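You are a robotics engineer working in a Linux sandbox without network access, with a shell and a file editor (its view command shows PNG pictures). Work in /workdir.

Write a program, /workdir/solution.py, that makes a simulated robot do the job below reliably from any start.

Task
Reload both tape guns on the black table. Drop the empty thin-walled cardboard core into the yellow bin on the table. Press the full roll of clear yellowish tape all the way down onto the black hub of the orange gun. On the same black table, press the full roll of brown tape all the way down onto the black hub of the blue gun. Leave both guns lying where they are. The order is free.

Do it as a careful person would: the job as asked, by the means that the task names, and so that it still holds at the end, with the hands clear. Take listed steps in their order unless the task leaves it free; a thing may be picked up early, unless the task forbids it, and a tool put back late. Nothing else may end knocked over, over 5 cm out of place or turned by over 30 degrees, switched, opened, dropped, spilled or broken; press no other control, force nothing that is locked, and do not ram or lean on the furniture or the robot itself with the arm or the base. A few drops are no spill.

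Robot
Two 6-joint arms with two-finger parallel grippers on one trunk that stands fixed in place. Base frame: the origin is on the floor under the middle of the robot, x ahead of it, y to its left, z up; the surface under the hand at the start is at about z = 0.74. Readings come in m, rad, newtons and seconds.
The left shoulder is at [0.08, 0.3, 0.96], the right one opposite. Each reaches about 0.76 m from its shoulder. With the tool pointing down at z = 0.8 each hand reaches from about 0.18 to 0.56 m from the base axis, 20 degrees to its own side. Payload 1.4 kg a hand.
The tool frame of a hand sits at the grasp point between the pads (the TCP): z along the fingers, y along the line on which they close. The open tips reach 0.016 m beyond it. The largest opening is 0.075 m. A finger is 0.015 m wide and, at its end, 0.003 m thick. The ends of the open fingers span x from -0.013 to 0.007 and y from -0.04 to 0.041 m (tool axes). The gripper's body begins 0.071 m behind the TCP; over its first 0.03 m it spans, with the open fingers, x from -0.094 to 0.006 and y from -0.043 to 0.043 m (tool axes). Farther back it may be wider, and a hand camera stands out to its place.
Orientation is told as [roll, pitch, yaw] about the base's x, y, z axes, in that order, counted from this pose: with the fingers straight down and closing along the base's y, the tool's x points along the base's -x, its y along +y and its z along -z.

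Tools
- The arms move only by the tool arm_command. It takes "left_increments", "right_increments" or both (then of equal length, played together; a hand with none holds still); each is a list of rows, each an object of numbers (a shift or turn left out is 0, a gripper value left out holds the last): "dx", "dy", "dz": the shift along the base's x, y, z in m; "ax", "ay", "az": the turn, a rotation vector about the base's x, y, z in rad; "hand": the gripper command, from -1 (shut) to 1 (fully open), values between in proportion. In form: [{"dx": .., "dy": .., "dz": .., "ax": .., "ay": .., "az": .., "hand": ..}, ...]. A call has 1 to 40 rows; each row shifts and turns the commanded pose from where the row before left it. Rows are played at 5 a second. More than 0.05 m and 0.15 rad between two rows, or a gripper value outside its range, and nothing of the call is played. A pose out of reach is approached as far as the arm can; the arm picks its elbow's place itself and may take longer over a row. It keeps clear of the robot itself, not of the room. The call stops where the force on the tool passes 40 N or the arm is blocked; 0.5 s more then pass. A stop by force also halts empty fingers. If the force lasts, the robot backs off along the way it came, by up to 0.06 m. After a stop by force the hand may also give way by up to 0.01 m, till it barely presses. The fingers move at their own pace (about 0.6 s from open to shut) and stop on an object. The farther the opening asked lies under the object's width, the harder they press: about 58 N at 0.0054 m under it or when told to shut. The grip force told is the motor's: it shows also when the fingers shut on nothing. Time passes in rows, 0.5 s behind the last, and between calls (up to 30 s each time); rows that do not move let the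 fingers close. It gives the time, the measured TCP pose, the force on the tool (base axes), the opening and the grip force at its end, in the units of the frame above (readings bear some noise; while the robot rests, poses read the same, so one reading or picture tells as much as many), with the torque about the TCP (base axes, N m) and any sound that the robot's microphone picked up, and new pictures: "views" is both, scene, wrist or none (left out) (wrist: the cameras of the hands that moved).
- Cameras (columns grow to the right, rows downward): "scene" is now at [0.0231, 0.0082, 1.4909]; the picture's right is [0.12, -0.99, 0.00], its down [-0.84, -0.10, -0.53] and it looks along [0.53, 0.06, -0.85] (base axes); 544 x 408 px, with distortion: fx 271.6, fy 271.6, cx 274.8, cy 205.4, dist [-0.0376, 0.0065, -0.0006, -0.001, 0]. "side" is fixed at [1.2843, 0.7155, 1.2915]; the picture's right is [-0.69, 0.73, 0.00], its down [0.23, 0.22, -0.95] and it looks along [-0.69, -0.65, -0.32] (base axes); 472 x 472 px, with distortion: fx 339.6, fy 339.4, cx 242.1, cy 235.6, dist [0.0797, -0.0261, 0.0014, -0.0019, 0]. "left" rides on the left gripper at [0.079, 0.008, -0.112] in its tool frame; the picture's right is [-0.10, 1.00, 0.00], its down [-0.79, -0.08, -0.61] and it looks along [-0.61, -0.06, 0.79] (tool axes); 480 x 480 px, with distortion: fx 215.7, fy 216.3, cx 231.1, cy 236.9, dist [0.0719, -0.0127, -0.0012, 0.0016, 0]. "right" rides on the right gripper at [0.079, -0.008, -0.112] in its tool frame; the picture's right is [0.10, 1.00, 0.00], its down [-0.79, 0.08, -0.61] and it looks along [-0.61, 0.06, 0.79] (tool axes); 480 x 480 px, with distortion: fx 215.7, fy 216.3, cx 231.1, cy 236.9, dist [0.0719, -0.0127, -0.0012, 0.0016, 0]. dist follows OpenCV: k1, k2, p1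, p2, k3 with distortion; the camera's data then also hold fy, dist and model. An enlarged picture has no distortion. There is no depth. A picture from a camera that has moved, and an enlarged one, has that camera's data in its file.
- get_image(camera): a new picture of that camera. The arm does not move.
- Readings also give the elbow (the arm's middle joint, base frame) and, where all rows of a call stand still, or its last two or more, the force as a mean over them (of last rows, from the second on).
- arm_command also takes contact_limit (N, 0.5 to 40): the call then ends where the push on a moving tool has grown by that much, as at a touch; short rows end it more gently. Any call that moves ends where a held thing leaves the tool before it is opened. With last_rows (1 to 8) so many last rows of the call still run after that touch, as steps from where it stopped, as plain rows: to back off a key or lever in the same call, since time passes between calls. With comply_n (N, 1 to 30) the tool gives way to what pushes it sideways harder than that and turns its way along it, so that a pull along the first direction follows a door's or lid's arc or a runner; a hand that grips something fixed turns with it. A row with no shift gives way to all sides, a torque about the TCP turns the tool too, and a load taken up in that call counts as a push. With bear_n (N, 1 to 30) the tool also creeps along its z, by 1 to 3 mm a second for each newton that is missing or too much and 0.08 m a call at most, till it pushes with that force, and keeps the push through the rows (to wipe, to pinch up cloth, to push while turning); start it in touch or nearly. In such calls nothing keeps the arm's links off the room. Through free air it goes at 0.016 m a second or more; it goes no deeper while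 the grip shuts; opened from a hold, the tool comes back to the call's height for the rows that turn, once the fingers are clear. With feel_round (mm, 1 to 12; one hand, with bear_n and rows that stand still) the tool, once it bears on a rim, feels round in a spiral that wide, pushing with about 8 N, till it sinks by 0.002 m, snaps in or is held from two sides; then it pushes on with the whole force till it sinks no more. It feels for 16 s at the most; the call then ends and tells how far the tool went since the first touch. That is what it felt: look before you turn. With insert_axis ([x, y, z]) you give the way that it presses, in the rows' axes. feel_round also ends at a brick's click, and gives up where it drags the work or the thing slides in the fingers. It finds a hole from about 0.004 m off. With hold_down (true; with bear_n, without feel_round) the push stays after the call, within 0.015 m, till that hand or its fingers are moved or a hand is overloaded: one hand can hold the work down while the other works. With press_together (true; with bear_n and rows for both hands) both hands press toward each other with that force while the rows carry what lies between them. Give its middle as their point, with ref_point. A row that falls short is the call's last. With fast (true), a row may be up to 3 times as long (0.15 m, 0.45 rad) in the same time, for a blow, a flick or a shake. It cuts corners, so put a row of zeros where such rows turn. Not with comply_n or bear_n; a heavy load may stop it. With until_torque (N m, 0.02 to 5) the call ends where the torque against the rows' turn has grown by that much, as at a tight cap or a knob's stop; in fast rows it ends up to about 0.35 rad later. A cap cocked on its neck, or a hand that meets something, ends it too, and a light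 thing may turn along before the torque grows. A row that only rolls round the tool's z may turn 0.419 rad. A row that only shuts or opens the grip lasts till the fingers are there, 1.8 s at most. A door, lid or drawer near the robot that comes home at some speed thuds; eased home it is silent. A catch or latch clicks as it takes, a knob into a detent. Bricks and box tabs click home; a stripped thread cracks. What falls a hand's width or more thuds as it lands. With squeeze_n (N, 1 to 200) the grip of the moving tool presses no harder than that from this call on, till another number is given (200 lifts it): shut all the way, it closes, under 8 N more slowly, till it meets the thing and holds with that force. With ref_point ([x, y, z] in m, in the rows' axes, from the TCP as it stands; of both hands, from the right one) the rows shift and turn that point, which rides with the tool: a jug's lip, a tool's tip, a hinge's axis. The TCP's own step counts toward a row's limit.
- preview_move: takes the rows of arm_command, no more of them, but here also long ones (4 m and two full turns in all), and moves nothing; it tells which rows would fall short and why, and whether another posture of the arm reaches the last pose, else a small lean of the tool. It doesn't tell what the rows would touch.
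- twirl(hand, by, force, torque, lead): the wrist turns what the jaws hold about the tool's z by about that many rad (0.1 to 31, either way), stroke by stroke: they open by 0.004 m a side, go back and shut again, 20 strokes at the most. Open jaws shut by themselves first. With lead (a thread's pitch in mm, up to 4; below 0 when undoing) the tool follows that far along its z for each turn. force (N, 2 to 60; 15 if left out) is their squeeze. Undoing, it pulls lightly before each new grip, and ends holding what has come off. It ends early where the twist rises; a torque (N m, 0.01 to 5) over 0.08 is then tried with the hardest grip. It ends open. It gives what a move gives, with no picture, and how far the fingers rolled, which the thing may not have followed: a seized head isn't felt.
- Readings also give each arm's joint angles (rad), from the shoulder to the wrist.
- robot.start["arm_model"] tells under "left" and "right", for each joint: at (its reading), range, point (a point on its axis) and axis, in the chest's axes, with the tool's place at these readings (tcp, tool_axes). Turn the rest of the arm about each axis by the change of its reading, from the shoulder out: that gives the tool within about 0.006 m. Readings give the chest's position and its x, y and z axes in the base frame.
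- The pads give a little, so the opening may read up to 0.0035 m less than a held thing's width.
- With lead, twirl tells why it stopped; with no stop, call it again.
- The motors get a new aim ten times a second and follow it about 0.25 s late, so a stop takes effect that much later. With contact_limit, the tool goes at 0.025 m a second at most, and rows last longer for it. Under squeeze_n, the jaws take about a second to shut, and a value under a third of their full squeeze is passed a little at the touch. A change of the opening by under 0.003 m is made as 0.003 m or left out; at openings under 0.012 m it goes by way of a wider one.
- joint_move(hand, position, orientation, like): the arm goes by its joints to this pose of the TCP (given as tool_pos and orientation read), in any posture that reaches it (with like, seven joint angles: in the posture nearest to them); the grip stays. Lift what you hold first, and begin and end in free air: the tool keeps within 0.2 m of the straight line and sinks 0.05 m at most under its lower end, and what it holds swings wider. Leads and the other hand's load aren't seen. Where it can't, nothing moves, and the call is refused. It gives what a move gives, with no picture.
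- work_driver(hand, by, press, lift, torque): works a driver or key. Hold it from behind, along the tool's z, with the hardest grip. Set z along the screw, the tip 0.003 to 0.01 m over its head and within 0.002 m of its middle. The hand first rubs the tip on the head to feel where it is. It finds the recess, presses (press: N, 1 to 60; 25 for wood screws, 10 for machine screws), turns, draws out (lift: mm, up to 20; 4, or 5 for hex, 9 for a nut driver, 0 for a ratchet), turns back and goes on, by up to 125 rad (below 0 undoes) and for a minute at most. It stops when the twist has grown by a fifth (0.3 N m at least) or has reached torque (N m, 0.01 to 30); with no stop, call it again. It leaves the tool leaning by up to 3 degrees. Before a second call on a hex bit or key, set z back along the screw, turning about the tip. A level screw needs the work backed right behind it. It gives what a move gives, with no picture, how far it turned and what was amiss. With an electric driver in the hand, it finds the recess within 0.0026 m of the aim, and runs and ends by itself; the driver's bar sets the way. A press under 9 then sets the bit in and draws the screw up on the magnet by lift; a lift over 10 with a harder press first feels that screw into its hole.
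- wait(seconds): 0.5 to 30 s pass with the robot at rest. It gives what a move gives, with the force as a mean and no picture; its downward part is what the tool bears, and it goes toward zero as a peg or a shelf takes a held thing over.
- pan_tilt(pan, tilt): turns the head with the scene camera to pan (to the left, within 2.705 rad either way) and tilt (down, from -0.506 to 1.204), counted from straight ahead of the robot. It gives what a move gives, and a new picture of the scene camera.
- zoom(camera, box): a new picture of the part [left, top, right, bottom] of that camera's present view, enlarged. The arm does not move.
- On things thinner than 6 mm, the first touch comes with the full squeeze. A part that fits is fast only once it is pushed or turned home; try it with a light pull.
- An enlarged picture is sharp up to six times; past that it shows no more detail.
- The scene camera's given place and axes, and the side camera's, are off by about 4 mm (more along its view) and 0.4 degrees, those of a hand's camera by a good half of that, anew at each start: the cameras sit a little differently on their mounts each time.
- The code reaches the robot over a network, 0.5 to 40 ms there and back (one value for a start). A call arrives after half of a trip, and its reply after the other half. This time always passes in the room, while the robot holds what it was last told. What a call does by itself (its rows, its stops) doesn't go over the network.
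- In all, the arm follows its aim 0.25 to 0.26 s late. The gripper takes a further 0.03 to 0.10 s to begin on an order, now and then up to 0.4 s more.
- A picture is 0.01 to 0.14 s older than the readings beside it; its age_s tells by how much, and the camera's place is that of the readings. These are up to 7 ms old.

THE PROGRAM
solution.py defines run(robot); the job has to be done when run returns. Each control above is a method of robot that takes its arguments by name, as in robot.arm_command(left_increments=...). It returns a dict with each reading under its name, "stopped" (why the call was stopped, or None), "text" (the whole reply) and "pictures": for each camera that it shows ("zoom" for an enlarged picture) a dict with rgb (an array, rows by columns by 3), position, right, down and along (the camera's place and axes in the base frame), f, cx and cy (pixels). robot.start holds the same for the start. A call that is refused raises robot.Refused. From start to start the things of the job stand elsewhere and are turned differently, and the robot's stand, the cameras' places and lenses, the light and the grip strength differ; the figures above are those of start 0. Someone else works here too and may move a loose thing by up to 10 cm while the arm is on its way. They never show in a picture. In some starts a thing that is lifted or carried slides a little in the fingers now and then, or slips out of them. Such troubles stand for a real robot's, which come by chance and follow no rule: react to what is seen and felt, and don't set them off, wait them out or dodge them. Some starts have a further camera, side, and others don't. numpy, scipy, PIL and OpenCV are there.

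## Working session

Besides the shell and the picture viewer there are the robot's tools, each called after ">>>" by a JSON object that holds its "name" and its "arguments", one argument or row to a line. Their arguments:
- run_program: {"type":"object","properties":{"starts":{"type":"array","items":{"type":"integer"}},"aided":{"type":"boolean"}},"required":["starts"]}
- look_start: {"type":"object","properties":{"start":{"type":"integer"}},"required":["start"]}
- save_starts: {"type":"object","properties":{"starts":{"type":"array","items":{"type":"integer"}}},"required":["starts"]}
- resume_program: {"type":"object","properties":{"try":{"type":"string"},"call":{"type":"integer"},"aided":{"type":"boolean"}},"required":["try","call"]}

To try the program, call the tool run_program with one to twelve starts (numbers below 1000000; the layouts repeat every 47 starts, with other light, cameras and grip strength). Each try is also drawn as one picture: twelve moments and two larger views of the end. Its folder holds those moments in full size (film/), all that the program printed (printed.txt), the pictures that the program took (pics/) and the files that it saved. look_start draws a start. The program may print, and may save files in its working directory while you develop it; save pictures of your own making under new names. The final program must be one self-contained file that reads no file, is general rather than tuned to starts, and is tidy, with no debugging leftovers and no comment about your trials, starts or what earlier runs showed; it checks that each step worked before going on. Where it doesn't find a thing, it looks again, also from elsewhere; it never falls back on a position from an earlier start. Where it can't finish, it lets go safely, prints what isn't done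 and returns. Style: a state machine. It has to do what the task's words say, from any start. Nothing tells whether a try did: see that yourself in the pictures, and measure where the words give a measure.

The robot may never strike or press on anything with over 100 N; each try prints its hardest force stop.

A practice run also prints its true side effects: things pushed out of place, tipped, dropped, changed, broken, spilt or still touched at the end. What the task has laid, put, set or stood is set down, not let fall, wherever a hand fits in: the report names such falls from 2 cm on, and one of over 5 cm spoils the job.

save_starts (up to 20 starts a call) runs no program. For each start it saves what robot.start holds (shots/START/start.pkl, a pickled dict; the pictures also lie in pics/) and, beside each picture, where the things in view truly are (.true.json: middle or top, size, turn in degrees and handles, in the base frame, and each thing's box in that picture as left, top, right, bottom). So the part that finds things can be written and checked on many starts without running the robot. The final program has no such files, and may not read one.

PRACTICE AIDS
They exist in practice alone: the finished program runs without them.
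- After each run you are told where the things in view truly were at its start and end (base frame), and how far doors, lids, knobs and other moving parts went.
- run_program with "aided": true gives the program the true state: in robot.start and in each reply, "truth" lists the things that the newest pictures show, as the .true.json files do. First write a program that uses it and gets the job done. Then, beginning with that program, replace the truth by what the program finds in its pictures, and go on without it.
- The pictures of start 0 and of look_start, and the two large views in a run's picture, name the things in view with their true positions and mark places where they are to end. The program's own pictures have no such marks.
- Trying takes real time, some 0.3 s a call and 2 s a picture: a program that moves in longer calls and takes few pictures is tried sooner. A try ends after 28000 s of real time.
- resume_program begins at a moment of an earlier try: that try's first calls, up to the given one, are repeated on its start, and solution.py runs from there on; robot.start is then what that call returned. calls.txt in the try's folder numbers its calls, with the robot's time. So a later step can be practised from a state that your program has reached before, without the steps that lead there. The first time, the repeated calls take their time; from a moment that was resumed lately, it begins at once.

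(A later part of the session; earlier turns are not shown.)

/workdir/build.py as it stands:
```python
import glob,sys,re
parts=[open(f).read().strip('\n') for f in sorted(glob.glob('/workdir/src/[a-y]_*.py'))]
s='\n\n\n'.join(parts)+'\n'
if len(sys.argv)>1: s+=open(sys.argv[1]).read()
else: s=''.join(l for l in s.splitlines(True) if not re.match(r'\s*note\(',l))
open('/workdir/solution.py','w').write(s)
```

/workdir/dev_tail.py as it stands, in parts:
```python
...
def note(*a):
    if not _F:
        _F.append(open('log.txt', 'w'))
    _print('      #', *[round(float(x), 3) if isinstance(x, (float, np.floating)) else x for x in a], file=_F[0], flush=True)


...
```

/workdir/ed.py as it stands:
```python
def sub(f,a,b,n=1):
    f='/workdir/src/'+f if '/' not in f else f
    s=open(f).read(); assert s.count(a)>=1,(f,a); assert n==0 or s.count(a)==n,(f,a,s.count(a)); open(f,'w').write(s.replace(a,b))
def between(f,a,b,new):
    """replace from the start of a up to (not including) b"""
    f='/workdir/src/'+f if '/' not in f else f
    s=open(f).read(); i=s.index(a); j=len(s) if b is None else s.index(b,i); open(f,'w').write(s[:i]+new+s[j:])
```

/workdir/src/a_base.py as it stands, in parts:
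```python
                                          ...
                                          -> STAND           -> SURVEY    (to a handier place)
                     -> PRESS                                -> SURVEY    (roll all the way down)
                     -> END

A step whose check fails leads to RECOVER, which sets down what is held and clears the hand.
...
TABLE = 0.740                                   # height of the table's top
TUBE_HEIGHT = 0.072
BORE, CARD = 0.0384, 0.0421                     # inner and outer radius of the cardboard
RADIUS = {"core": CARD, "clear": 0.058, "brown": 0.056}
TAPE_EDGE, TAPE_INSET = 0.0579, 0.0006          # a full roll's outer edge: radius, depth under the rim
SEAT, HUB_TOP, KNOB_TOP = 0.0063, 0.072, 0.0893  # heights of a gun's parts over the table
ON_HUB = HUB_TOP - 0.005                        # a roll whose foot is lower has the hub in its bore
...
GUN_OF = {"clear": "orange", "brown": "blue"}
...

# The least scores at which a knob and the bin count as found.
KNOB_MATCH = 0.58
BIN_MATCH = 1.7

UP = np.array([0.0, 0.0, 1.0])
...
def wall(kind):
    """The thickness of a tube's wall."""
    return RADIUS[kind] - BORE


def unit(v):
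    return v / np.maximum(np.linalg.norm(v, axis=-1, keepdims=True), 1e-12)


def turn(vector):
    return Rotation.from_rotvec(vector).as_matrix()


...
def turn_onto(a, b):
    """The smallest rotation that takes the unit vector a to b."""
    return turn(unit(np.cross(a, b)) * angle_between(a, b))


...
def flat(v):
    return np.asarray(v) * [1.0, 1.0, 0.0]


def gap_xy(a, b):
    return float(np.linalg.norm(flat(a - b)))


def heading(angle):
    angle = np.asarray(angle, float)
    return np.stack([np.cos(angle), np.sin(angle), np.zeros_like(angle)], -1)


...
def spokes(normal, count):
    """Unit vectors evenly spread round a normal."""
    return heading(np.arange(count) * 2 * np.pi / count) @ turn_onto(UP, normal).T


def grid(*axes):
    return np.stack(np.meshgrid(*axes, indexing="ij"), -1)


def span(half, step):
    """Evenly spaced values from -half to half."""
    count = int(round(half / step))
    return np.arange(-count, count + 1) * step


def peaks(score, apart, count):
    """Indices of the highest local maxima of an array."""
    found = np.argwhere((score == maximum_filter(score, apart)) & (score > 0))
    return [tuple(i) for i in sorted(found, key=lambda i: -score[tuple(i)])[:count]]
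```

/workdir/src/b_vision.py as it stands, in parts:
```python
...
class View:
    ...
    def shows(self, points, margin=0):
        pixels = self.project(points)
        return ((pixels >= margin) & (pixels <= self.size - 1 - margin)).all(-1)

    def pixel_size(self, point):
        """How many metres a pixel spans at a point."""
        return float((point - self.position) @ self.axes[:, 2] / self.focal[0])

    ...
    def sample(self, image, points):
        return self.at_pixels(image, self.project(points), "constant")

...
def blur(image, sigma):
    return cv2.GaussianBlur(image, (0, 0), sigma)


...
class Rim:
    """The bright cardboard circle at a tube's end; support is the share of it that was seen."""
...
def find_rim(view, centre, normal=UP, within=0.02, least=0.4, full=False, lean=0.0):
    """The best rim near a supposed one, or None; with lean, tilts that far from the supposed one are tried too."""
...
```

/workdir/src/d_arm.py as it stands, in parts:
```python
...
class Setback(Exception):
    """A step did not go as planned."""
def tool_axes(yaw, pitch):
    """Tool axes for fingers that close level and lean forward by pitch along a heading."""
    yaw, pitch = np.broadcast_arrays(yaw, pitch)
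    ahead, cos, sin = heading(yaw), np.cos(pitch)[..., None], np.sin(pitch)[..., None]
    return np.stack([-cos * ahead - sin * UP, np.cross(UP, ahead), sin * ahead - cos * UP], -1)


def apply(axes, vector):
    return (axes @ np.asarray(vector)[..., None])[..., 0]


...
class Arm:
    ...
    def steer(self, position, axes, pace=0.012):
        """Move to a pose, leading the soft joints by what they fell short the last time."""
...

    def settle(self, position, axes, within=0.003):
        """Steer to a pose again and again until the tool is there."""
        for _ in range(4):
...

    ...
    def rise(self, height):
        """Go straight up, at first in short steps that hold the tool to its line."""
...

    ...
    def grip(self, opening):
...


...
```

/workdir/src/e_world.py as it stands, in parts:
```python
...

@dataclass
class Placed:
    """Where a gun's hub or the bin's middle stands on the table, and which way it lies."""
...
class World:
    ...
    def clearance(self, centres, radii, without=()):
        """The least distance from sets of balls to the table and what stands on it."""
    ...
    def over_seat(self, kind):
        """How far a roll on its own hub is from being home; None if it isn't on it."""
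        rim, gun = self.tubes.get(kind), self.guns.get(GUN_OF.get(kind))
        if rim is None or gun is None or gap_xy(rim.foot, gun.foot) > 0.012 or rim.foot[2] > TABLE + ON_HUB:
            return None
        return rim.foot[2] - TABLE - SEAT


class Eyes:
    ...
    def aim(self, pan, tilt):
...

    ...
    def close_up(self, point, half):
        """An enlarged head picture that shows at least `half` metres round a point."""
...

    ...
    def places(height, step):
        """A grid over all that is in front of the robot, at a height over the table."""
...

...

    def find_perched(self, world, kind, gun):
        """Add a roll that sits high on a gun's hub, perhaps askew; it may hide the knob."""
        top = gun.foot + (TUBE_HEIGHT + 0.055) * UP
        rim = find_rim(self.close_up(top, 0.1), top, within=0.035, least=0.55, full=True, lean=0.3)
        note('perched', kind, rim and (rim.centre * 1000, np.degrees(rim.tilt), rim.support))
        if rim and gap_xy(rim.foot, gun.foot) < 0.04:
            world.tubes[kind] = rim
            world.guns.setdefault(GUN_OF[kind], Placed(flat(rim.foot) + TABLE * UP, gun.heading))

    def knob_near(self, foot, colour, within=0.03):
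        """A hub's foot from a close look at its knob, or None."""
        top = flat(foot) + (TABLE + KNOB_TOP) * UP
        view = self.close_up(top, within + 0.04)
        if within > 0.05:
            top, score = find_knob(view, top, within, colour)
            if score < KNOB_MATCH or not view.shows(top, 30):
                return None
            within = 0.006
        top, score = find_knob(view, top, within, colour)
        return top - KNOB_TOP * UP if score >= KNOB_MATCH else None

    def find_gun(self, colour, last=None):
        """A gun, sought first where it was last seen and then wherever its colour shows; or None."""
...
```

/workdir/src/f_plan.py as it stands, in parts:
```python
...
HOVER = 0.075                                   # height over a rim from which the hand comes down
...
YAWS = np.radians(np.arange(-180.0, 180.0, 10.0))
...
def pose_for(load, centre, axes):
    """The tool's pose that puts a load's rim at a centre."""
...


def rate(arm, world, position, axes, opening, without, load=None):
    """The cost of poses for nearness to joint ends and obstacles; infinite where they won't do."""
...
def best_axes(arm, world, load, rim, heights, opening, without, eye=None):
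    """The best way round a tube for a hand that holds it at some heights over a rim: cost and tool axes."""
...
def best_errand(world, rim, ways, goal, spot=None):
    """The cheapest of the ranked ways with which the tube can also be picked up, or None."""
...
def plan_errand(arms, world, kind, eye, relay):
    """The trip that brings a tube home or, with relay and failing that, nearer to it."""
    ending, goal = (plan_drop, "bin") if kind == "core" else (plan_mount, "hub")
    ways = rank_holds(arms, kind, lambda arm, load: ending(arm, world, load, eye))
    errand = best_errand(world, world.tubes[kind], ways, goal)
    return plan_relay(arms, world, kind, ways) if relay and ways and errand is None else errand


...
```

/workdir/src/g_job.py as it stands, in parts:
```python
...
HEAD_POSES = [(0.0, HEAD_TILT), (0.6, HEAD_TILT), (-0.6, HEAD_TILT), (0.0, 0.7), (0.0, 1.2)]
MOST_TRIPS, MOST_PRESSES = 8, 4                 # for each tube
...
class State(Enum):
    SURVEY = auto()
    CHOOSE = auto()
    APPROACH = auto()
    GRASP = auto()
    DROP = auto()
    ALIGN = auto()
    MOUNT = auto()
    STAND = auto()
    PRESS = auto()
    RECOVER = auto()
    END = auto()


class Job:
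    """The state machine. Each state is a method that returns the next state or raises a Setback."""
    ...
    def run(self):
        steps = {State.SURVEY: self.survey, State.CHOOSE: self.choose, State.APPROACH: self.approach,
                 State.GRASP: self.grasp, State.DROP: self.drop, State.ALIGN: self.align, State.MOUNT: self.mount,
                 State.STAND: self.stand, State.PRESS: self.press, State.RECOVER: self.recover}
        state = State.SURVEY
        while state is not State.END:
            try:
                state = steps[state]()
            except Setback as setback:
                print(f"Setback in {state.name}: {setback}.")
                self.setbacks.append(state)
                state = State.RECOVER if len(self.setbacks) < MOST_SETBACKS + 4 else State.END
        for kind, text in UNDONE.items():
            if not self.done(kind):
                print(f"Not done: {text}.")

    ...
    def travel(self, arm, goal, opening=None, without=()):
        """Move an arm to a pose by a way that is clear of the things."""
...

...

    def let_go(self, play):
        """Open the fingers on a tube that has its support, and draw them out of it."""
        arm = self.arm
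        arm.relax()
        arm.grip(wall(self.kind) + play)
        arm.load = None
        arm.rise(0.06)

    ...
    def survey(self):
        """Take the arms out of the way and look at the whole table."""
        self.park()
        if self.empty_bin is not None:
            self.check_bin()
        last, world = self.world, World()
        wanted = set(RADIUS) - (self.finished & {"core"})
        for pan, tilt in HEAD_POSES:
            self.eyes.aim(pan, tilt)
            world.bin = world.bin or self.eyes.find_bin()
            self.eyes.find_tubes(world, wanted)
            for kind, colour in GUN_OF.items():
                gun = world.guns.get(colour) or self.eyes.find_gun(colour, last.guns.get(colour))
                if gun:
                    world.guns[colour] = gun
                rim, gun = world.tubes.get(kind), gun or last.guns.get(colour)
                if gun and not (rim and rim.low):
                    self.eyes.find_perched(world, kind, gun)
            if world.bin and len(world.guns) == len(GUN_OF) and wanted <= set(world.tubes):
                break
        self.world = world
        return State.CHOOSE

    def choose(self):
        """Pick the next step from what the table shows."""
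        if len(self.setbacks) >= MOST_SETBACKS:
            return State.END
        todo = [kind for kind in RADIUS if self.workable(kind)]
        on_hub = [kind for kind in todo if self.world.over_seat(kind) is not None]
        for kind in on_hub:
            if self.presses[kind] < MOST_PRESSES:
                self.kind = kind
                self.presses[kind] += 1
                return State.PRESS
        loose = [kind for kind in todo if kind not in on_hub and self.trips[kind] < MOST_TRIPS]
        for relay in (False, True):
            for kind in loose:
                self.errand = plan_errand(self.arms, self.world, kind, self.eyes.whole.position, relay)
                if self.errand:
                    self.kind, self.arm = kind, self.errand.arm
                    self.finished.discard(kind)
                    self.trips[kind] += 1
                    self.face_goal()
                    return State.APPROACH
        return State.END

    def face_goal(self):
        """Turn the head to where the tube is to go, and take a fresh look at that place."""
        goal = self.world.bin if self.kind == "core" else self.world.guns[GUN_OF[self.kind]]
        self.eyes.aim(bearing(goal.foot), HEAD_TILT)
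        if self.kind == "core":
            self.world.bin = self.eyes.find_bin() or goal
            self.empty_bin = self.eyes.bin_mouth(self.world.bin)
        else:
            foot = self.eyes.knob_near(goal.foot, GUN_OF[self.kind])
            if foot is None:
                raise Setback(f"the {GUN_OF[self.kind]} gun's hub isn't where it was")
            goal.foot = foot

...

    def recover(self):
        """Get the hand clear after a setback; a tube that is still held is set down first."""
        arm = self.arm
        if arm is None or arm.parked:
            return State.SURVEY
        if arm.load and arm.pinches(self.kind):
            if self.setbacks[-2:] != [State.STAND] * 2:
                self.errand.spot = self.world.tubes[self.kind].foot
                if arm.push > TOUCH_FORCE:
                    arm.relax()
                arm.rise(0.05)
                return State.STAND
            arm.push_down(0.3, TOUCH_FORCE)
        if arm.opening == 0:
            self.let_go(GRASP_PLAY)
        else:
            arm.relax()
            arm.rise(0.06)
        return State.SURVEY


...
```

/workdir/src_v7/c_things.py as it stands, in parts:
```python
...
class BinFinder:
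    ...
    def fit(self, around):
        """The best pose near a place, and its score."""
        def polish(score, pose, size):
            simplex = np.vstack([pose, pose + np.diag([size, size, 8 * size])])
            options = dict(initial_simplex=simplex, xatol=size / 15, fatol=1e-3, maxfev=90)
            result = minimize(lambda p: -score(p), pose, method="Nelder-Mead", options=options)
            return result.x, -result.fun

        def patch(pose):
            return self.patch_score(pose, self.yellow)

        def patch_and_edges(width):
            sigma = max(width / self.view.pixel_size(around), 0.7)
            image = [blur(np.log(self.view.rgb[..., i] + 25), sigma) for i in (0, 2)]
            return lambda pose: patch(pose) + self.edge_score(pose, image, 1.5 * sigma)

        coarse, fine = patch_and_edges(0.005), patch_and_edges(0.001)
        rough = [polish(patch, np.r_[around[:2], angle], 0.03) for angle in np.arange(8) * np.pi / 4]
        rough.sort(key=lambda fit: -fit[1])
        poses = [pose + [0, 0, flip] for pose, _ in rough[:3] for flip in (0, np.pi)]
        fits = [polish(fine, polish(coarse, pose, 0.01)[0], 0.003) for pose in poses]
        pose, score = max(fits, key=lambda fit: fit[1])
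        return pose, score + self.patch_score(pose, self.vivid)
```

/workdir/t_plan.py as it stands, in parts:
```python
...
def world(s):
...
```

View /workdir/v/odd3.png

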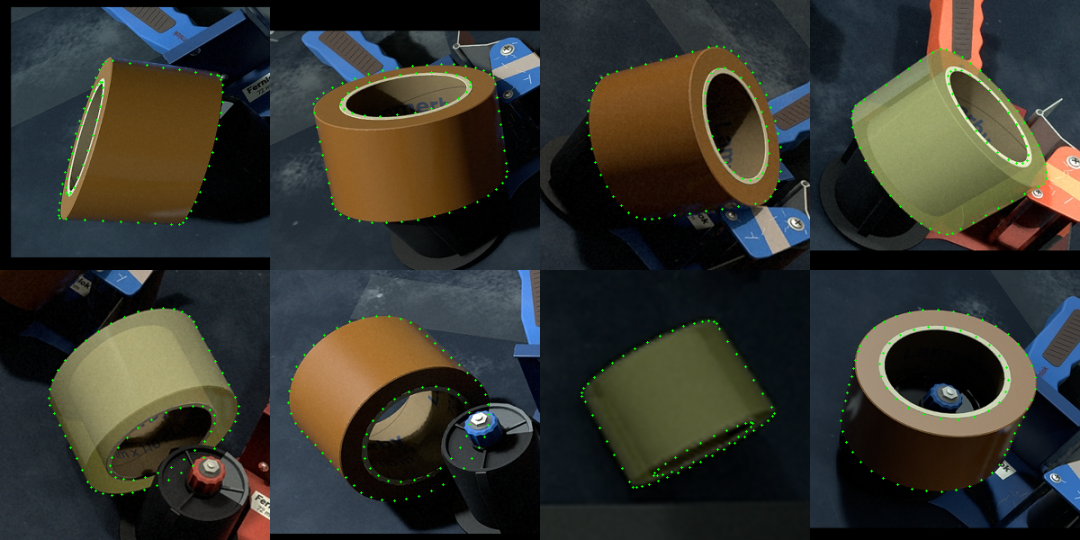

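```bash
cd /workdir && cp -r src src_v8 && cat > /tmp/e.py <<'E'
import sys; sys.path.insert(0,'/workdir')
from ed import sub, between
# base
sub('a_base.py','''                     -> PRESS                                -> SURVEY    (roll all the way down)
''','''                     -> PRESS                                -> SURVEY    (roll all the way down)
                     -> TIP                                  -> SURVEY    (a fallen roll upright)
''')
sub('a_base.py','''# The least scores at which a knob and the bin count as found.
KNOB_MATCH = 0.58
BIN_MATCH = 1.7
''','''# The tilts from which a roll counts as askew, and as lying on its side.
ASKEW, LYING = 0.38, 1.2

# The least scores at which a knob, the bin and a fallen roll count as found.
KNOB_MATCH = 0.58
BIN_MATCH = 1.7
ROLL_MATCH = 1.1
''')
s=open('/workdir/src/a_base.py').read().rstrip('\n')
s+='''


def polish(score, start, steps):
    """The local maximum of a score near a start, and the score there."""
    simplex = np.vstack([start, start + np.diag(steps)])
    options = dict(initial_simplex=simplex, xatol=steps[0] / 15, fatol=1e-3, maxfev=30 * len(start))
    result = minimize(lambda x: -score(x), start, method="Nelder-Mead", options=options)
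    return result.x, -result.fun
'''
open('/workdir/src/a_base.py','w').write(s)
# things
between('c_things.py','        def polish(score, pose, size):','        def patch(pose):','')
sub('c_things.py','''        rough = [polish(patch, np.r_[around[:2], angle], 0.03) for angle in np.arange(8) * np.pi / 4]
''','''        step = np.array([0.001, 0.001, 0.008])
        rough = [polish(patch, np.r_[around[:2], angle], 30 * step) for angle in np.arange(8) * np.pi / 4]
''')
sub('c_things.py','polish(fine, polish(coarse, pose, 0.01)[0], 0.003)','polish(fine, polish(coarse, pose, 10 * step)[0], 3 * step)')
s=open('/workdir/src/c_things.py').read().rstrip('\n')
s+='''


class RollFinder:
    """Scores poses of a full roll, however it has fallen, against a picture."""

    def __init__(self, view, kind):
        self.view = view
        red, green, blue = np.log(np.moveaxis(view.rgb, -1, 0) + 6)
        brown = np.clip((red - green - 0.03) / 0.1, 0, 1)
        self.tape = np.clip((red - blue) / 0.3, 0, 1) * (brown if kind == "brown" else 1 - brown)

    def edges(self, middle, normal, grow):
        """Points round the silhouette and round the bore's near end, of a roll grown by some metres."""
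        sight = unit(self.view.position - middle)
        normal = normal * np.sign(normal @ sight)
        ring, side = spokes(normal, 36), unit(np.cross(normal, sight))
        out = np.vstack([ring, np.repeat([side, -side], 7, 0)])
        along = np.multiply.outer(np.r_[-np.sign(ring @ sight), np.tile(span(0.9, 0.3), 2)], normal)
        return (middle + (TAPE_EDGE + grow) * out + (TUBE_HEIGHT / 2 + grow) * along,
                middle + (BORE + grow) * ring + TUBE_HEIGHT / 2 * normal)

    def guesses(self, places):
        """Those of a grid of places at which a roll-sized patch of the tape's colour shows."""
        step = abs(places[1, 0, 0] - places[0, 0, 0])
        tape = self.view.sample(self.tape, places)
        return [places[i] for i in peaks(blur(tape, 0.03 / step) - blur(tape, 0.08 / step) - 0.1, int(0.1 / step), 4)]

    def fit(self, around):
        """The upper rim of the best pose near a place, and its score."""
        frame = turn_onto(UP, unit(self.view.position - around))

        def pose(x):
            return around + frame @ (x[:3] * [1, 1, 2]), frame @ turn(np.r_[20 * x[3:], 0]) @ UP

        def scorer(width):
            sigma = max(width / self.view.pixel_size(around), 0.7)
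            tape, grey = blur(self.tape, sigma), blur(np.log(self.view.rgb[..., 1] + 15), sigma)

            def score(x):
                inner, outer = (self.edges(*pose(x), grow * width) for grow in (-1.5, 1.5))
                step = self.view.sample(grey, np.vstack(inner)) - self.view.sample(grey, np.vstack(outer))
                contrast = self.view.sample(tape, inner[0]) - self.view.sample(tape, outer[0])
                return contrast.mean() + np.tanh(abs(step) / 0.3).mean()
            return score

        coarse, fine, step = scorer(0.005), scorer(0.001), np.full(5, 0.001)
        rough = [polish(coarse, np.r_[0, 0, 0, 0.05 * way[:2]], 12 * step) for way in spokes(UP, 8)]
        rough.sort(key=lambda fit: -fit[1])
        starts = [x * [1, 1, 1, flip, flip] for x, _ in rough[:2] for flip in (1, -1)]
        x, score = max((polish(fine, polish(coarse, x, 5 * step)[0], 2 * step) for x in starts), key=lambda fit: fit[1])
        middle, normal = pose(x)
        normal = normal * np.sign(normal[2])
        return Rim(middle + TUBE_HEIGHT / 2 * normal, normal), score
'''
open('/workdir/src/c_things.py','w').write(s)
# world
sub('e_world.py','''        if rim is None or gun is None or gap_xy(rim.foot, gun.foot) > 0.012 or rim.foot[2] > TABLE + ON_HUB:
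            return None
        return rim.foot[2] - TABLE - SEAT
''','''        if rim and gun and gap_xy(rim.foot, gun.foot) < 0.012 and rim.foot[2] < TABLE + ON_HUB and rim.tilt < ASKEW:
            return rim.foot[2] - TABLE - SEAT
        return None
''')
between('e_world.py','    def find_perched','    def knob_near','''    def find_fallen(self, world, kind):
        """Add a roll of this view that lies on its side or hangs askew; tells whether there is one."""
        for guess in RollFinder(self.whole, kind).guesses(self.places(0.06, 0.005)):
            view = self.close_up(guess, 0.13)
            rim, score = RollFinder(view, kind).fit(guess)
            note('fallen', kind, guess * 1000, (rim.centre + rim.foot) * 500, np.degrees(rim.tilt), score)
            if score >= ROLL_MATCH and 0.02 < (rim.centre[2] + rim.foot[2]) / 2 - TABLE < 0.14:
                world.tubes[kind] = find_rim(view, rim.centre, rim.normal, least=0.7, full=True) or rim
                return True
        return False

''')
# plan
sub('f_plan.py','''@dataclass
class Errand:''','''def plan_tip(arm, world, kind, rim):
    """The best way for shut fingers to push a fallen roll upright by an end: cost, axes, the TCP's way."""
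    push, lean = -unit(flat(rim.normal)), np.sin(rim.tilt)
    stroke = 0.035 + 0.06 * lean
    way = np.outer([-0.03, -0.03, stroke, stroke], push) + np.outer([HOVER, 0.0, 0.015, HOVER], UP)
    axes = tool_axes(*grid(YAWS, np.radians(np.arange(0.0, 51.0, 5.0))).reshape(-1, 2).T)
    position = rim.centre + 0.02 * lean ** 2 * UP + way - apply(axes, TIP)[:, None]
    cost = rate(arm, world, position, np.repeat(axes[:, None], len(way), 1), 0.0, [kind]).max(1)
    cost += np.where(axes[:, :, 2] @ push > -0.1, 2 * (1 + axes[:, 2, 2]), np.inf)
    if rim.tilt > LYING:
        landing, hub = rim.foot + RADIUS[kind] * push, world.guns[GUN_OF[kind]].foot
        room = world.clearance(landing + RADIUS[kind] * spokes(UP, 12), 0.0, [kind])
        on_table = gap_xy(landing, hub) < max(0.25, gap_xy(rim.centre, hub))
        cost += 5 * gap_xy(landing, hub) + 300 * max(-room, 0) if on_table else np.inf
    best = cost.argmin()
    return cost[best], axes[best], position[best]


@dataclass
class Errand:''')
sub('f_plan.py','''    errand = best_errand(world, world.tubes[kind], ways, goal)
''','''    covers_hub = kind != "core" and gap_xy(world.tubes[kind].foot, world.guns[GUN_OF[kind]].foot) < RADIUS[kind]
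    errand = None if covers_hub else best_errand(world, world.tubes[kind], ways, goal)
''')
# job
sub('g_job.py','''    PRESS = auto()
''','''    PRESS = auto()
    TIP = auto()
''')
sub('g_job.py','State.PRESS: self.press, State.RECOVER','State.PRESS: self.press, State.TIP: self.tip, State.RECOVER')
between('g_job.py','''            for kind, colour in GUN_OF.items():
                gun = world.guns.get(colour) or''','''    def choose(self):''','''            for colour in set(GUN_OF.values()) - set(world.guns):
                gun = self.eyes.find_gun(colour, last.guns.get(colour))
                if gun:
                    world.guns[colour] = gun
            if world.bin and len(world.guns) == len(GUN_OF) and wanted <= set(world.tubes):
                break
        self.world = world
        for kind, colour in GUN_OF.items():
            if not (kind in world.tubes and world.tubes[kind].low):
                self.seek_fallen(kind, last.guns.get(colour))
        return State.CHOOSE

''')
sub('g_job.py','''    def let_go(self, play):''','''    def seek_fallen(self, kind, gun):
        """Look for a roll that doesn't stand on the table; it may hide the knob of its gun, given as last seen."""
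        for pan, tilt in HEAD_POSES:
            self.eyes.aim(pan, tilt)
            if self.eyes.find_fallen(self.world, kind):
                break
        rim = self.world.tubes.get(kind)
        if rim and gun and gap_xy(rim.foot, gun.foot) < 0.15:
            perched = rim.tilt < LYING and gap_xy(rim.foot, gun.foot) < RADIUS[kind]
            foot = flat(rim.foot) + TABLE * UP if perched else gun.foot
            self.world.guns.setdefault(GUN_OF[kind], Placed(foot, gun.heading))

    def let_go(self, play):''')
sub('g_job.py','''        for relay in (False, True):
            for kind in loose:
''','''        for relay in (False, True):
            for kind in (kind for kind in loose if self.world.tubes[kind].tilt < LYING):
''')
sub('g_job.py','''                    return State.APPROACH
        return State.END
''','''                    return State.APPROACH
        for kind in loose:
            if kind != "core" and self.world.tubes[kind].tilt > ASKEW:
                self.kind = kind
                self.trips[kind] += 1
                return State.TIP
        return State.END
''')
sub('g_job.py','''        else:
            foot = self.eyes.knob_near''','''        elif self.errand.goal == "hub":
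            foot = self.eyes.knob_near''')
sub('g_job.py','''    def recover(self):''','''    def tip(self):
        """Push a fallen roll upright with the shut fingers."""
        rim = self.world.tubes[self.kind]
        ends = [rim, Rim(rim.foot, -rim.normal)] if rim.tilt > LYING else [rim]
        options = [(plan_tip(arm, self.world, self.kind, end), arm) for arm in self.arms for end in ends]
        (cost, axes, (above, before, beyond, _)), arm = min(options, key=lambda option: option[0][0])
        note('tip', cost, arm.name, axes[:, 2] * 10, before * 1000, beyond * 1000)
        if not np.isfinite(cost):
            self.trips[self.kind] = MOST_TRIPS
            raise Setback(f"no hand can tip the {self.kind} roll upright")
        self.arm = arm
        self.travel(arm, (above, axes), 0.0)
        arm.settle(before, axes, 0.005)
        for share in (0.5, 1.0):
            arm.steer(before + share * (beyond - before), axes, pace=0.008)
        arm.rise(0.06)
        return State.SURVEY

    def recover(self):''')
E
python3 /tmp/e.py && python3 build.py dev_tail.py && python3 -c "import solution" && grep -n "hack\|HACK\|SETBACK" runs/026_start{2,6,108,13,105}/log.txt | head -30; for r in 026_start2 026_start6 026_start108 026_start13 026_start105 025_start9129 025_start58; do echo $r; grep -n -A1 "===== SURVEY" runs/$r/log.txt | grep -v "=====\|^--" | cut -c1-60 | tr '\n' ';' ; echo; done
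```

```text
runs/026_start2/log.txt:138:      # HACK drop clear [14.6 -1.5 15.3]
runs/026_start2/log.txt:253:      # HACK drop brown [13.3  5.7 25.3]
runs/026_start2/log.txt:259:      # PRINT Setback in MOUNT: hack drop.
runs/026_start6/log.txt:135:      # HACK drop clear [ 2.   7.4 10.4]
runs/026_start6/log.txt:141:      # PRINT Setback in MOUNT: hack drop.
runs/026_start6/log.txt:206:      # SETBACK the brown tube isn't where it was
runs/026_start6/log.txt:254:      # SETBACK the brown tube hangs on the very fingertips
runs/026_start6/log.txt:331:      # SETBACK the brown tube hangs on the very fingertips
runs/026_start6/log.txt:435:      # HACK drop brown [ 1.9 -8.1 27.7]
runs/026_start6/log.txt:441:      # PRINT Setback in MOUNT: hack drop.
runs/026_start6/log.txt:622:      # SETBACK the brown tube isn't where it was
runs/026_start108/log.txt:29:      # SETBACK the core tube isn't where it was
runs/026_start108/log.txt:148:      # SETBACK the right arm stopped: stopped in row 6 (right hand): the held thing left the tool; the commanded pose is now the measured one
runs/026_start108/log.txt:194:      # SETBACK the right arm stopped: stopped in row 4 (right hand): the held thing left the tool; the commanded pose is now the measured one
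runs/026_start108/log.txt:275:      # HACK drop clear [ 3.2  6.  23.5]
runs/026_start108/log.txt:281:      # PRINT Setback in MOUNT: hack drop.
runs/026_start108/log.txt:386:      # HACK drop brown [  1.2 -11.   29.8]
runs/026_start108/log.txt:392:      # PRINT Setback in MOUNT: hack drop.
runs/026_start13/log.txt:133:      # HACK drop clear [12.7 -0.9 17.2]
runs/026_start13/log.txt:139:      # PRINT Setback in MOUNT: hack drop.
runs/026_start13/log.txt:275:      # HACK drop brown [ 1.3 -0.  23. ]
runs/026_start13/log.txt:281:      # PRINT Setback in MOUNT: hack drop.
runs/026_start105/log.txt:136:      # HACK drop clear [-3.1  5.9 18.9]
runs/026_start105/log.txt:142:      # PRINT Setback in MOUNT: hack drop.
runs/026_start105/log.txt:319:      # HACK drop brown [ 0.   0.  14.5]
runs/026_start105/log.txt:326:      # PRINT Setback in MOUNT: hack drop.
026_start2
3-      # way 127.052 low 0.0 z 0.891 0.966 0.975 0.975 0.97;68-      # way 50.139 low 0.0 z 0.975 0.975 0.99 0.99 0.975;151-      # way 58.27 low 0.0 z 0.939 0.969 0.975 0.975 0.97;183-      # way 52.644 low 0.0 z 0.901 0.961 0.975 0.975 0.9;268-      # way 126.989 low 0.0 z 0.978 0.978 0.991 0.99 0.9;
026_start6
3-      # way 127.14 low 0.0 z 0.885 0.96 0.975 0.975 0.975;65-      # way 104.775 low 0.0 z 0.994 0.994 0.994 0.99 0.97;150-      # way 124.15 low 0.0 z 0.963 0.978 0.978 0.975 0.9;184-      # way 126.984 low 0.0 z 0.909 0.984 0.984 0.975 0.;215-      # way 97.686 low 0.0 z 0.91 0.985 0.985 0.975 0.97;293-      # way 126.092 low 0.0 z 0.89 0.98 0.98 0.975 0.975;369-      # way 126.396 low 0.0 z 0.894 0.984 0.984 0.975 0.;450-      # way 136.87 low 0.0 z 0.994 0.994 0.994 0.99 0.97;543-      # way 126.406 low 0.0 z 0.951 0.981 0.981 0.975 0.;594-      # way 119.709 low 0.0 z 0.945 0.975 0.975 0.975 0.;631-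      # way 120.808 low 0.0 z 0.973 0.973 0.983 0.975 0.;722-      # way 123.158 low 0.0 z 0.949 0.979 0.979 0.975 0.;
026_start108
3-      # way 127.13 low 0.0 z 0.885 0.975 0.978 0.975 0.975;39-      # way 98.754 low 0.0 z 0.913 0.988 0.988 0.975 0.97;103-      # way 115.916 low 0.0 z 1.0 1.0 1.0 0.99 0.975;158-      # way 120.466 low 0.0 z 0.928 0.988 0.988 0.975 0.;204-      # way 97.068 low 0.0 z 0.927 0.987 0.987 0.975 0.9;290-      # way 128.294 low 0.0 z 0.981 0.981 0.993 0.99 0.9;401-      # way 118.366 low 0.0 z 1.007 1.007 1.007 0.99 0.9;
026_start13
3-      # way 127.14 low 0.0 z 0.885 0.96 0.975 0.975 0.975;67-      # way 59.169 low 0.0 z 0.975 0.975 0.975 0.975 0.97;148-      # way 126.673 low 0.0 z 0.978 0.978 1.0 0.99 0.975;290-      # way 127.14 low 0.0 z 0.971 0.986 0.986 0.975 0.9;370-      # way 127.14 low 0.0 z 0.907 0.982 0.984 0.975 0.9;
026_start105
3-      # way 126.993 low 0.0 z 0.885 0.96 0.975 0.975 0.975;67-      # way 109.834 low 0.0 z 0.996 0.996 0.996 0.99 0.97;151-      # way 127.546 low 0.0 z 0.979 0.979 0.992 0.99 0.9;182-      # way 127.149 low 0.0 z 0.897 0.987 0.987 0.975 0.;252-      # way 126.993 low 0.0 z 0.883 0.988 0.988 0.975 0.;335-      # way 109.331 low 0.0 z 0.997 0.997 0.997 0.99 0.9;
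025_start9129
3-      # way 126.965 low 0.0 z 0.885 0.96 0.975 0.975 0.975;38-      # way 127.068 low 0.0 z 0.908 0.983 0.983 0.975 0.9;103-      # way 106.361 low 0.0 z 0.991 0.991 0.991 0.99 0.9;161-      # way 136.853 low 0.0 z 1.042 1.042 1.042 0.99 0.9;263-      # way 126.965 low 0.0 z 0.891 0.981 0.981 0.975 0.;389-      # way 86.915 low 0.0 z 0.907 0.937 0.99 0.99 0.975;459-      # way 100.176 low 0.0 z 0.914 0.989 0.989 0.975 0.;526-      # way 104.145 low 0.0 z 0.903 0.978 0.978 0.975 0.;
025_start58
3-      # way 127.062 low 0.0 z 0.885 0.975 0.978 0.975 0.97;67-      # way 113.503 low 0.0 z 0.999 0.999 0.999 0.99 0.97;164-      # way 126.885 low 0.0 z 0.891 0.981 0.981 0.975 0.;196-      # way 127.062 low 0.0 z 0.898 0.988 0.988 0.975 0.;267-      # way 127.062 low 0.0 z 0.89 0.98 0.98 0.975 0.975;389-      # way 96.079 low 0.0 z 0.886 0.976 0.976 0.975 0.9;452-      # way 106.507 low 0.0 z 0.996 0.996 0.996 0.99 0.9;
```

```bash
cd /workdir && cp dev_tail.py dev_lay.py && cat >> dev_lay.py <<'E'


_align = Job.align
_laid = Counter()


def _lay_down(self):
    if _laid[self.kind] >= 2:
        return _align(self)
    _laid[self.kind] += 1
    arm, w, k = self.arm, self.world, self.kind
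    rng = np.random.default_rng(int(abs(arm.pose[0][0]) * 1e7) % 100000)
    a, b = w.tubes[k].foot, w.guns[GUN_OF[k]].foot
    for _ in range(200):
        c = flat(a + rng.uniform(0, 1) * (b - a)) + flat(rng.normal(0, 0.04, 3)) + (TABLE + 0.085) * UP
        n = unit(heading(rng.uniform(0, 6.28)) + 0.25 * UP)
        balls = np.array([c + d * n + 0.04 * o for d in (-0.02, 0.02) for o in spokes(n, 8)])
        if w.clearance(balls - 0.02 * UP, 0.015, [k]) < 0.003:
            continue
        rim = Rim(c + 0.036 * n, n)
        cost, axes = best_axes(arm, w, arm.load, rim, [0.0, 0.05], 0.04, [k])
        if cost < 4:
            break
    else:
        return _align(self)
    note('HACK lay', k, c * 1000, n * 10)
    position, axes = pose_for(arm.load, rim.centre, axes)
    self.travel(arm, (position + 0.06 * UP, axes), without=[k])
    arm.settle(position, axes, 0.006)
    arm.grip(wall(k) + 0.03)
    arm.load = None
    arm.steer(position + 0.05 * n, axes)
    arm.rise(0.08)
    return State.SURVEY


Job.align = _lay_down
E
python3 build.py dev_lay.py && python3 -c "import solution" && cat summ.py | head -40
```

```text
import sys,glob,re
for d in sorted(glob.glob(f'/workdir/runs/{sys.argv[1]}_start*'),key=lambda d:int(d.split('start')[1])):
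    try: L=[l.strip()[2:] for l in open(d+'/log.txt')]
    except Exception: print(d,'no log'); continue
    print('==',d.split('/')[-1],' '.join(l.split()[1][:4].lower() for l in L if l.startswith('=====') and 'CHOOSE' not in l))
    for i,l in enumerate(L):
        if l.startswith('SETBACK') or '!!' in l or 'Error' in l: print('    ',i+1,l[:250])
```

>>> {"name": "run_program", "arguments": {
  "starts": [0,3,13,21],
  "aided": true
}}

```text
start 0: the program ran to its end; ended at 620 s after 583 calls; force stops 0; side effects: tape gun was pushed out of place; picture: runs/027_start0/film.png
truly, at the start (base frame, m): empty tape core middle [0.326, -0.071, 0.776], turned 119.0 degrees; parts bin middle [0.828, -0.247, 0.802], turned 33.0 degrees; clear tape roll middle [0.357, -0.237, 0.776], turned -28.0 degrees; orange tape gun hub top [0.447, 0.022, 0.746], turned -90.0 degrees; brown tape stock roll middle [0.294, 0.394, 0.776], turned 152.0 degrees; blue tape gun hub top [0.51, 0.27, 0.747], turned -90.0 degrees; blue gun brake knob middle [0.51, 0.27, 0.823], turned to 0.0 degrees (shut 0.0, open 180.0); blue gun hub middle [0.51, 0.27, 0.777], turned to -0.1 degrees (shut 0.0, open 360.0); blue gun hub spring middle [0.528, 0.301, 0.778], slid to -0.0 (shut 0.0, open 0.004); blue gun wiper middle [0.509, 0.152, 0.782], turned to -0.0 degrees (shut -20.0, open 50.0); orange gun wiper middle [0.446, -0.096, 0.782], turned to 0.0 degrees (shut -20.0, open 50.0); blue gun roller middle [0.574, 0.172, 0.782], turned to 1.9 degrees (shut 0.0, open 360.0); blue gun tape guide middle [0.601, 0.19, 0.786], turned to -0.2 degrees (shut 0.0, open 38.0); blue tape gun middle [0.6, 0.232, 0.782], turned -90.0 degrees; orange gun roller middle [0.511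, -0.076, 0.782], turned to -0.0 degrees (shut 0.0, open 360.0); orange gun hub spring middle [0.465, 0.053, 0.778], slid to -0.0 (shut 0.0, open 0.004)
truly, at the end (base frame, m): empty tape core middle [0.847, -0.314, 0.78], turned 131.0 degrees; parts bin middle [0.828, -0.247, 0.802], turned 33.0 degrees; clear tape roll middle [0.369, 0.117, 0.798], turned 4.0 degrees; brown tape stock roll middle [0.458, 0.337, 0.798], turned -148.0 degrees; blue tape gun hub top [0.539, 0.297, 0.746], turned -108.0 degrees; orange gun wiper middle [0.349, 0.262, 0.782], turned to 0.0 degrees (shut -20.0, open 50.0)
truly, parts that move: blue gun brake knob turns from 0 (shut) to 180 (open) degrees: 0 at the start, 0 to 0 on the way, 0 at the end; blue gun hub turns from 0 (shut) to 360 (open) degrees: -0.1 at the start, -0.1 to -0 on the way, -0 at the end; blue gun hub spring slides from 0 (shut) to 4 (open) mm: -0 at the start, -0 to -0 on the way, -0 at the end; blue gun wiper turns from -20 (shut) to 50 (open) degrees: -0 at the start, -0 to 0.1 on the way, 0 at the end; orange gun wiper turns from -20 (shut) to 50 (open) degrees: 0 at the start, 0 to 0 on the way, 0 at the end; blue gun roller turns from 0 (shut) to 360 (open) degrees: 1.9 at the start, 1.9 to 1.9 on the way, 1.9 at the end; blue gun tape guide turns from 0 (shut) to 38 (open) degrees: -0.2 at the start, -0.2 to -0.2 on the way, -0.2 at the end; orange gun roller turns from 0 (shut) to 360 (open) degrees: -0 at the start, -0 to 17.8 on the way, 17.4 at the end
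Not done: the clear roll is not pressed home on the orange gun.
Not done: the brown roll is not pressed home on the blue gun.

start 3: the program ran to its end; ended at 631 s after 554 calls; force stops 0; side effects: none; picture: runs/027_start3/film.png
truly, at the start (base frame, m): empty tape core middle [0.32, 0.013, 0.776], turned 47.0 degrees; parts bin middle [0.779, -0.337, 0.802], turned -86.0 degrees; clear tape roll middle [0.529, -0.219, 0.776], turned 118.0 degrees; orange tape gun hub top [0.447, 0.022, 0.746], turned -90.0 degrees; brown tape stock roll middle [0.284, 0.388, 0.776], turned 168.0 degrees; blue tape gun hub top [0.51, 0.27, 0.747], turned -90.0 degrees; blue gun brake knob middle [0.51, 0.27, 0.823], turned to 0.0 degrees (shut 0.0, open 180.0); fifth clear tape length middle [0.482, -0.252, 0.776], turned to -0.0 degrees (shut 0.0, open 140.0); fourth clear tape length middle [0.473, -0.232, 0.776], turned to 0.0 degrees (shut 0.0, open 140.0); sixth clear tape length middle [0.497, -0.267, 0.776], turned to 0.0 degrees (shut 0.0, open 140.0); blue gun hub middle [0.51, 0.27, 0.777], turned to -0.1 degrees (shut 0.0, open 360.0); third clear tape length middle [0.472, -0.211, 0.776], turned to 0.0 degrees (shut 0.0, open 140.0); seventh clear tape length middle [0.517, -0.275, 0.776], turned to 0.0 degrees (shut 0.0, open 140.0); blue gun hub spring middle [0.528, 0.301, 0.778], slid to -0.0 (shut 0.0, open 0.004); second clear tape length middle [0.479, -0.19, 0.776], turned to -0.0 degrees (shut 0.0, open 140.0); first clear tape length middle [0.493, -0.174, 0.776], turned to -0.0 degrees (shut 0.0, open 140.0)
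truly, at the end (base frame, m): empty tape core middle [0.801, -0.338, 0.78], turned 13.0 degrees; parts bin middle [0.779, -0.337, 0.802], turned -85.0 degrees; clear tape roll middle [0.453, 0.038, 0.782], turned 67.0 degrees; orange tape gun hub top [0.453, 0.037, 0.746], turned -99.0 degrees; brown tape stock roll middle [0.382, 0.201, 0.796], turned -22.0 degrees
truly, parts that move: blue gun brake knob turns from 0 (shut) to 180 (open) degrees: 0 at the start, 0 to 0 on the way, 0 at the end; fifth clear tape length turns from 0 (shut) to 140 (open) degrees: -0 at the start, -0.1 to -0 on the way, 0 at the end; fourth clear tape length turns from 0 (shut) to 140 (open) degrees: 0 at the start, -0.1 to 0 on the way, 0 at the end; sixth clear tape length turns from 0 (shut) to 140 (open) degrees: 0 at the start, 0 to 0 on the way, 0 at the end; blue gun hub turns from 0 (shut) to 360 (open) degrees: -0.1 at the start, -0.1 to 16.3 on the way, 16.3 at the end; third clear tape length turns from 0 (shut) to 140 (open) degrees: 0 at the start, 0 to 0 on the way, -0 at the end; seventh clear tape length turns from 0 (shut) to 140 (open) degrees: 0 at the start, 0 to 0 on the way, 0 at the end; blue gun hub spring slides from 0 (shut) to 4 (open) mm: -0 at the start, -0 to -0 on the way, -0 at the end
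Not done: the brown roll is not pressed home on the blue gun.

start 13: the program ran to its end; ended at 663 s after 612 calls; force stops 0; side effects: tape gun was pushed out of place; picture: runs/027_start13/film.png
truly, at the start (base frame, m): empty tape core middle [0.346, -0.118, 0.776], turned -82.0 degrees; parts bin middle [0.812, -0.329, 0.802], turned -129.0 degrees; clear tape roll middle [0.548, -0.307, 0.776], turned -81.0 degrees; orange tape gun hub top [0.497, -0.028, 0.746], turned -90.0 degrees; brown tape stock roll middle [0.339, 0.322, 0.776], turned -165.0 degrees; blue tape gun hub top [0.56, 0.22, 0.747], turned -90.0 degrees; blue gun brake knob middle [0.56, 0.22, 0.823], turned to 0.0 degrees (shut 0.0, open 180.0); blue gun hub middle [0.56, 0.22, 0.777], turned to -0.1 degrees (shut 0.0, open 360.0); orange gun wiper middle [0.496, -0.146, 0.782], turned to 0.0 degrees (shut -20.0, open 50.0); blue gun hub spring middle [0.578, 0.251, 0.778], slid to -0.0 (shut 0.0, open 0.004); orange gun roller middle [0.561, -0.126, 0.782], turned to -0.0 degrees (shut 0.0, open 360.0); blue gun wiper middle [0.559, 0.102, 0.782], turned to -0.0 degrees (shut -20.0, open 50.0); orange gun tape guide middle [0.588, -0.108, 0.786], turned to -0.2 degrees (shut 0.0, open 38.0); orange gun brake knob middle [0.497, -0.028, 0.823], turned to 0.0 degrees (shut 0.0, open 180.0); blue gun roller middle [0.624, 0.122, 0.782], turned to 1.9 degrees (shut 0.0, open 360.0); blue tape gun middle [0.65, 0.182, 0.782], turned -90.0 degrees
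truly, at the end (base frame, m): empty tape core middle [0.831, -0.313, 0.78], turned -110.0 degrees; parts bin middle [0.812, -0.329, 0.802], turned -129.0 degrees; clear tape roll middle [0.514, 0.043, 0.782], turned 85.0 degrees; orange tape gun hub top [0.513, 0.043, 0.746], turned -124.0 degrees; brown tape stock roll middle [0.426, 0.297, 0.796], turned -13.0 degrees; blue tape gun hub top [0.56, 0.22, 0.747], turned -90.0 degrees
truly, parts that move: blue gun brake knob turns from 0 (shut) to 180 (open) degrees: 0 at the start, 0 to 0 on the way, 0 at the end; blue gun hub turns from 0 (shut) to 360 (open) degrees: -0.1 at the start, -0.1 to -0.1 on the way, -0.1 at the end; orange gun wiper turns from -20 (shut) to 50 (open) degrees: 0 at the start, -0.1 to 0 on the way, -0 at the end; blue gun hub spring slides from 0 (shut) to 4 (open) mm: -0 at the start, -0 to -0 on the way, -0 at the end; orange gun roller turns from 0 (shut) to 360 (open) degrees: -0 at the start, -0 to 3 on the way, 2.8 at the end; blue gun wiper turns from -20 (shut) to 50 (open) degrees: -0 at the start, -0 to 0.2 on the way, 0.2 at the end; orange gun tape guide turns from 0 (shut) to 38 (open) degrees: -0.2 at the start, -0.2 to -0.1 on the way, -0.1 at the end; orange gun brake knob turns from 0 (shut) to 180 (open) degrees: 0 at the start, 0 to 0 on the way, 0 at the end
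Not done: the brown roll is not pressed home on the blue gun.

start 21: the program ran to its end; ended at 695 s after 576 calls; force stops 0; side effects: new roll on the floor; picture: runs/027_start21/film.png
truly, at the start (base frame, m): empty tape core middle [0.28, -0.166, 0.776], turned -158.0 degrees; parts bin middle [0.756, -0.331, 0.802], turned 63.0 degrees; clear tape roll middle [0.423, -0.31, 0.776], turned 9.0 degrees; orange tape gun hub top [0.447, 0.022, 0.746], turned -90.0 degrees; brown tape stock roll middle [0.266, 0.411, 0.776], turned -9.0 degrees; seventh clear tape length middle [0.374, -0.28, 0.776], turned to 0.0 degrees (shut 0.0, open 140.0); eighth clear tape length middle [0.366, -0.3, 0.776], turned to 0.0 degrees (shut 0.0, open 140.0); clear tape end middle [0.367, -0.322, 0.776], turned to 0.0 degrees (shut 0.0, open 140.0); blue gun brake knob middle [0.51, 0.27, 0.823], turned to 0.0 degrees (shut 0.0, open 180.0); blue gun hub middle [0.51, 0.27, 0.777], turned to -0.1 degrees (shut 0.0, open 360.0); blue gun hub spring middle [0.528, 0.301, 0.778], slid to -0.0 (shut 0.0, open 0.004); orange gun wiper middle [0.446, -0.096, 0.782], turned to 0.0 degrees (shut -20.0, open 50.0); blue gun roller middle [0.574, 0.172, 0.782], turned to 1.9 degrees (shut 0.0, open 360.0); blue gun tape guide middle [0.601, 0.19, 0.786], turned to -0.2 degrees (shut 0.0, open 38.0); blue tape gun middle [0.6, 0.232, 0.782], turned -90.0 degrees; orange gun roller middle [0.511, -0.076, 0.782], turned to -0.0 degrees (shut 0.0, open 360.0)
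truly, at the end (base frame, m): empty tape core middle [0.759, -0.318, 0.78], turned 147.0 degrees; parts bin middle [0.756, -0.331, 0.802], turned 63.0 degrees; clear tape roll middle [0.286, -0.45, 0.036], turned -137.0 degrees; orange tape gun hub top [0.447, 0.022, 0.746], turned -90.0 degrees; brown tape stock roll middle [0.51, 0.266, 0.782], turned -151.0 degrees
truly, parts that move: seventh clear tape length turns from 0 (shut) to 140 (open) degrees: 0 at the start, 0 to 0 on the way, -0 at the end; eighth clear tape length turns from 0 (shut) to 140 (open) degrees: 0 at the start, 0 to 0 on the way, -0 at the end; clear tape end turns from 0 (shut) to 140 (open) degrees: 0 at the start, 0 to 0 on the way, -0 at the end; blue gun brake knob turns from 0 (shut) to 180 (open) degrees: 0 at the start, 0 to 0 on the way, 0 at the end; blue gun hub turns from 0 (shut) to 360 (open) degrees: -0.1 at the start, -2.6 to -0.1 on the way, -2.6 at the end; blue gun hub spring slides from 0 (shut) to 4 (open) mm: -0 at the start, -0 to -0 on the way, -0 at the end; orange gun wiper turns from -20 (shut) to 50 (open) degrees: 0 at the start, 0 to 0 on the way, 0 at the end; blue gun roller turns from 0 (shut) to 360 (open) degrees: 1.9 at the start, 1.8 to 1.9 on the way, 1.8 at the end
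Not done: the clear roll is not pressed home on the orange gun.
```

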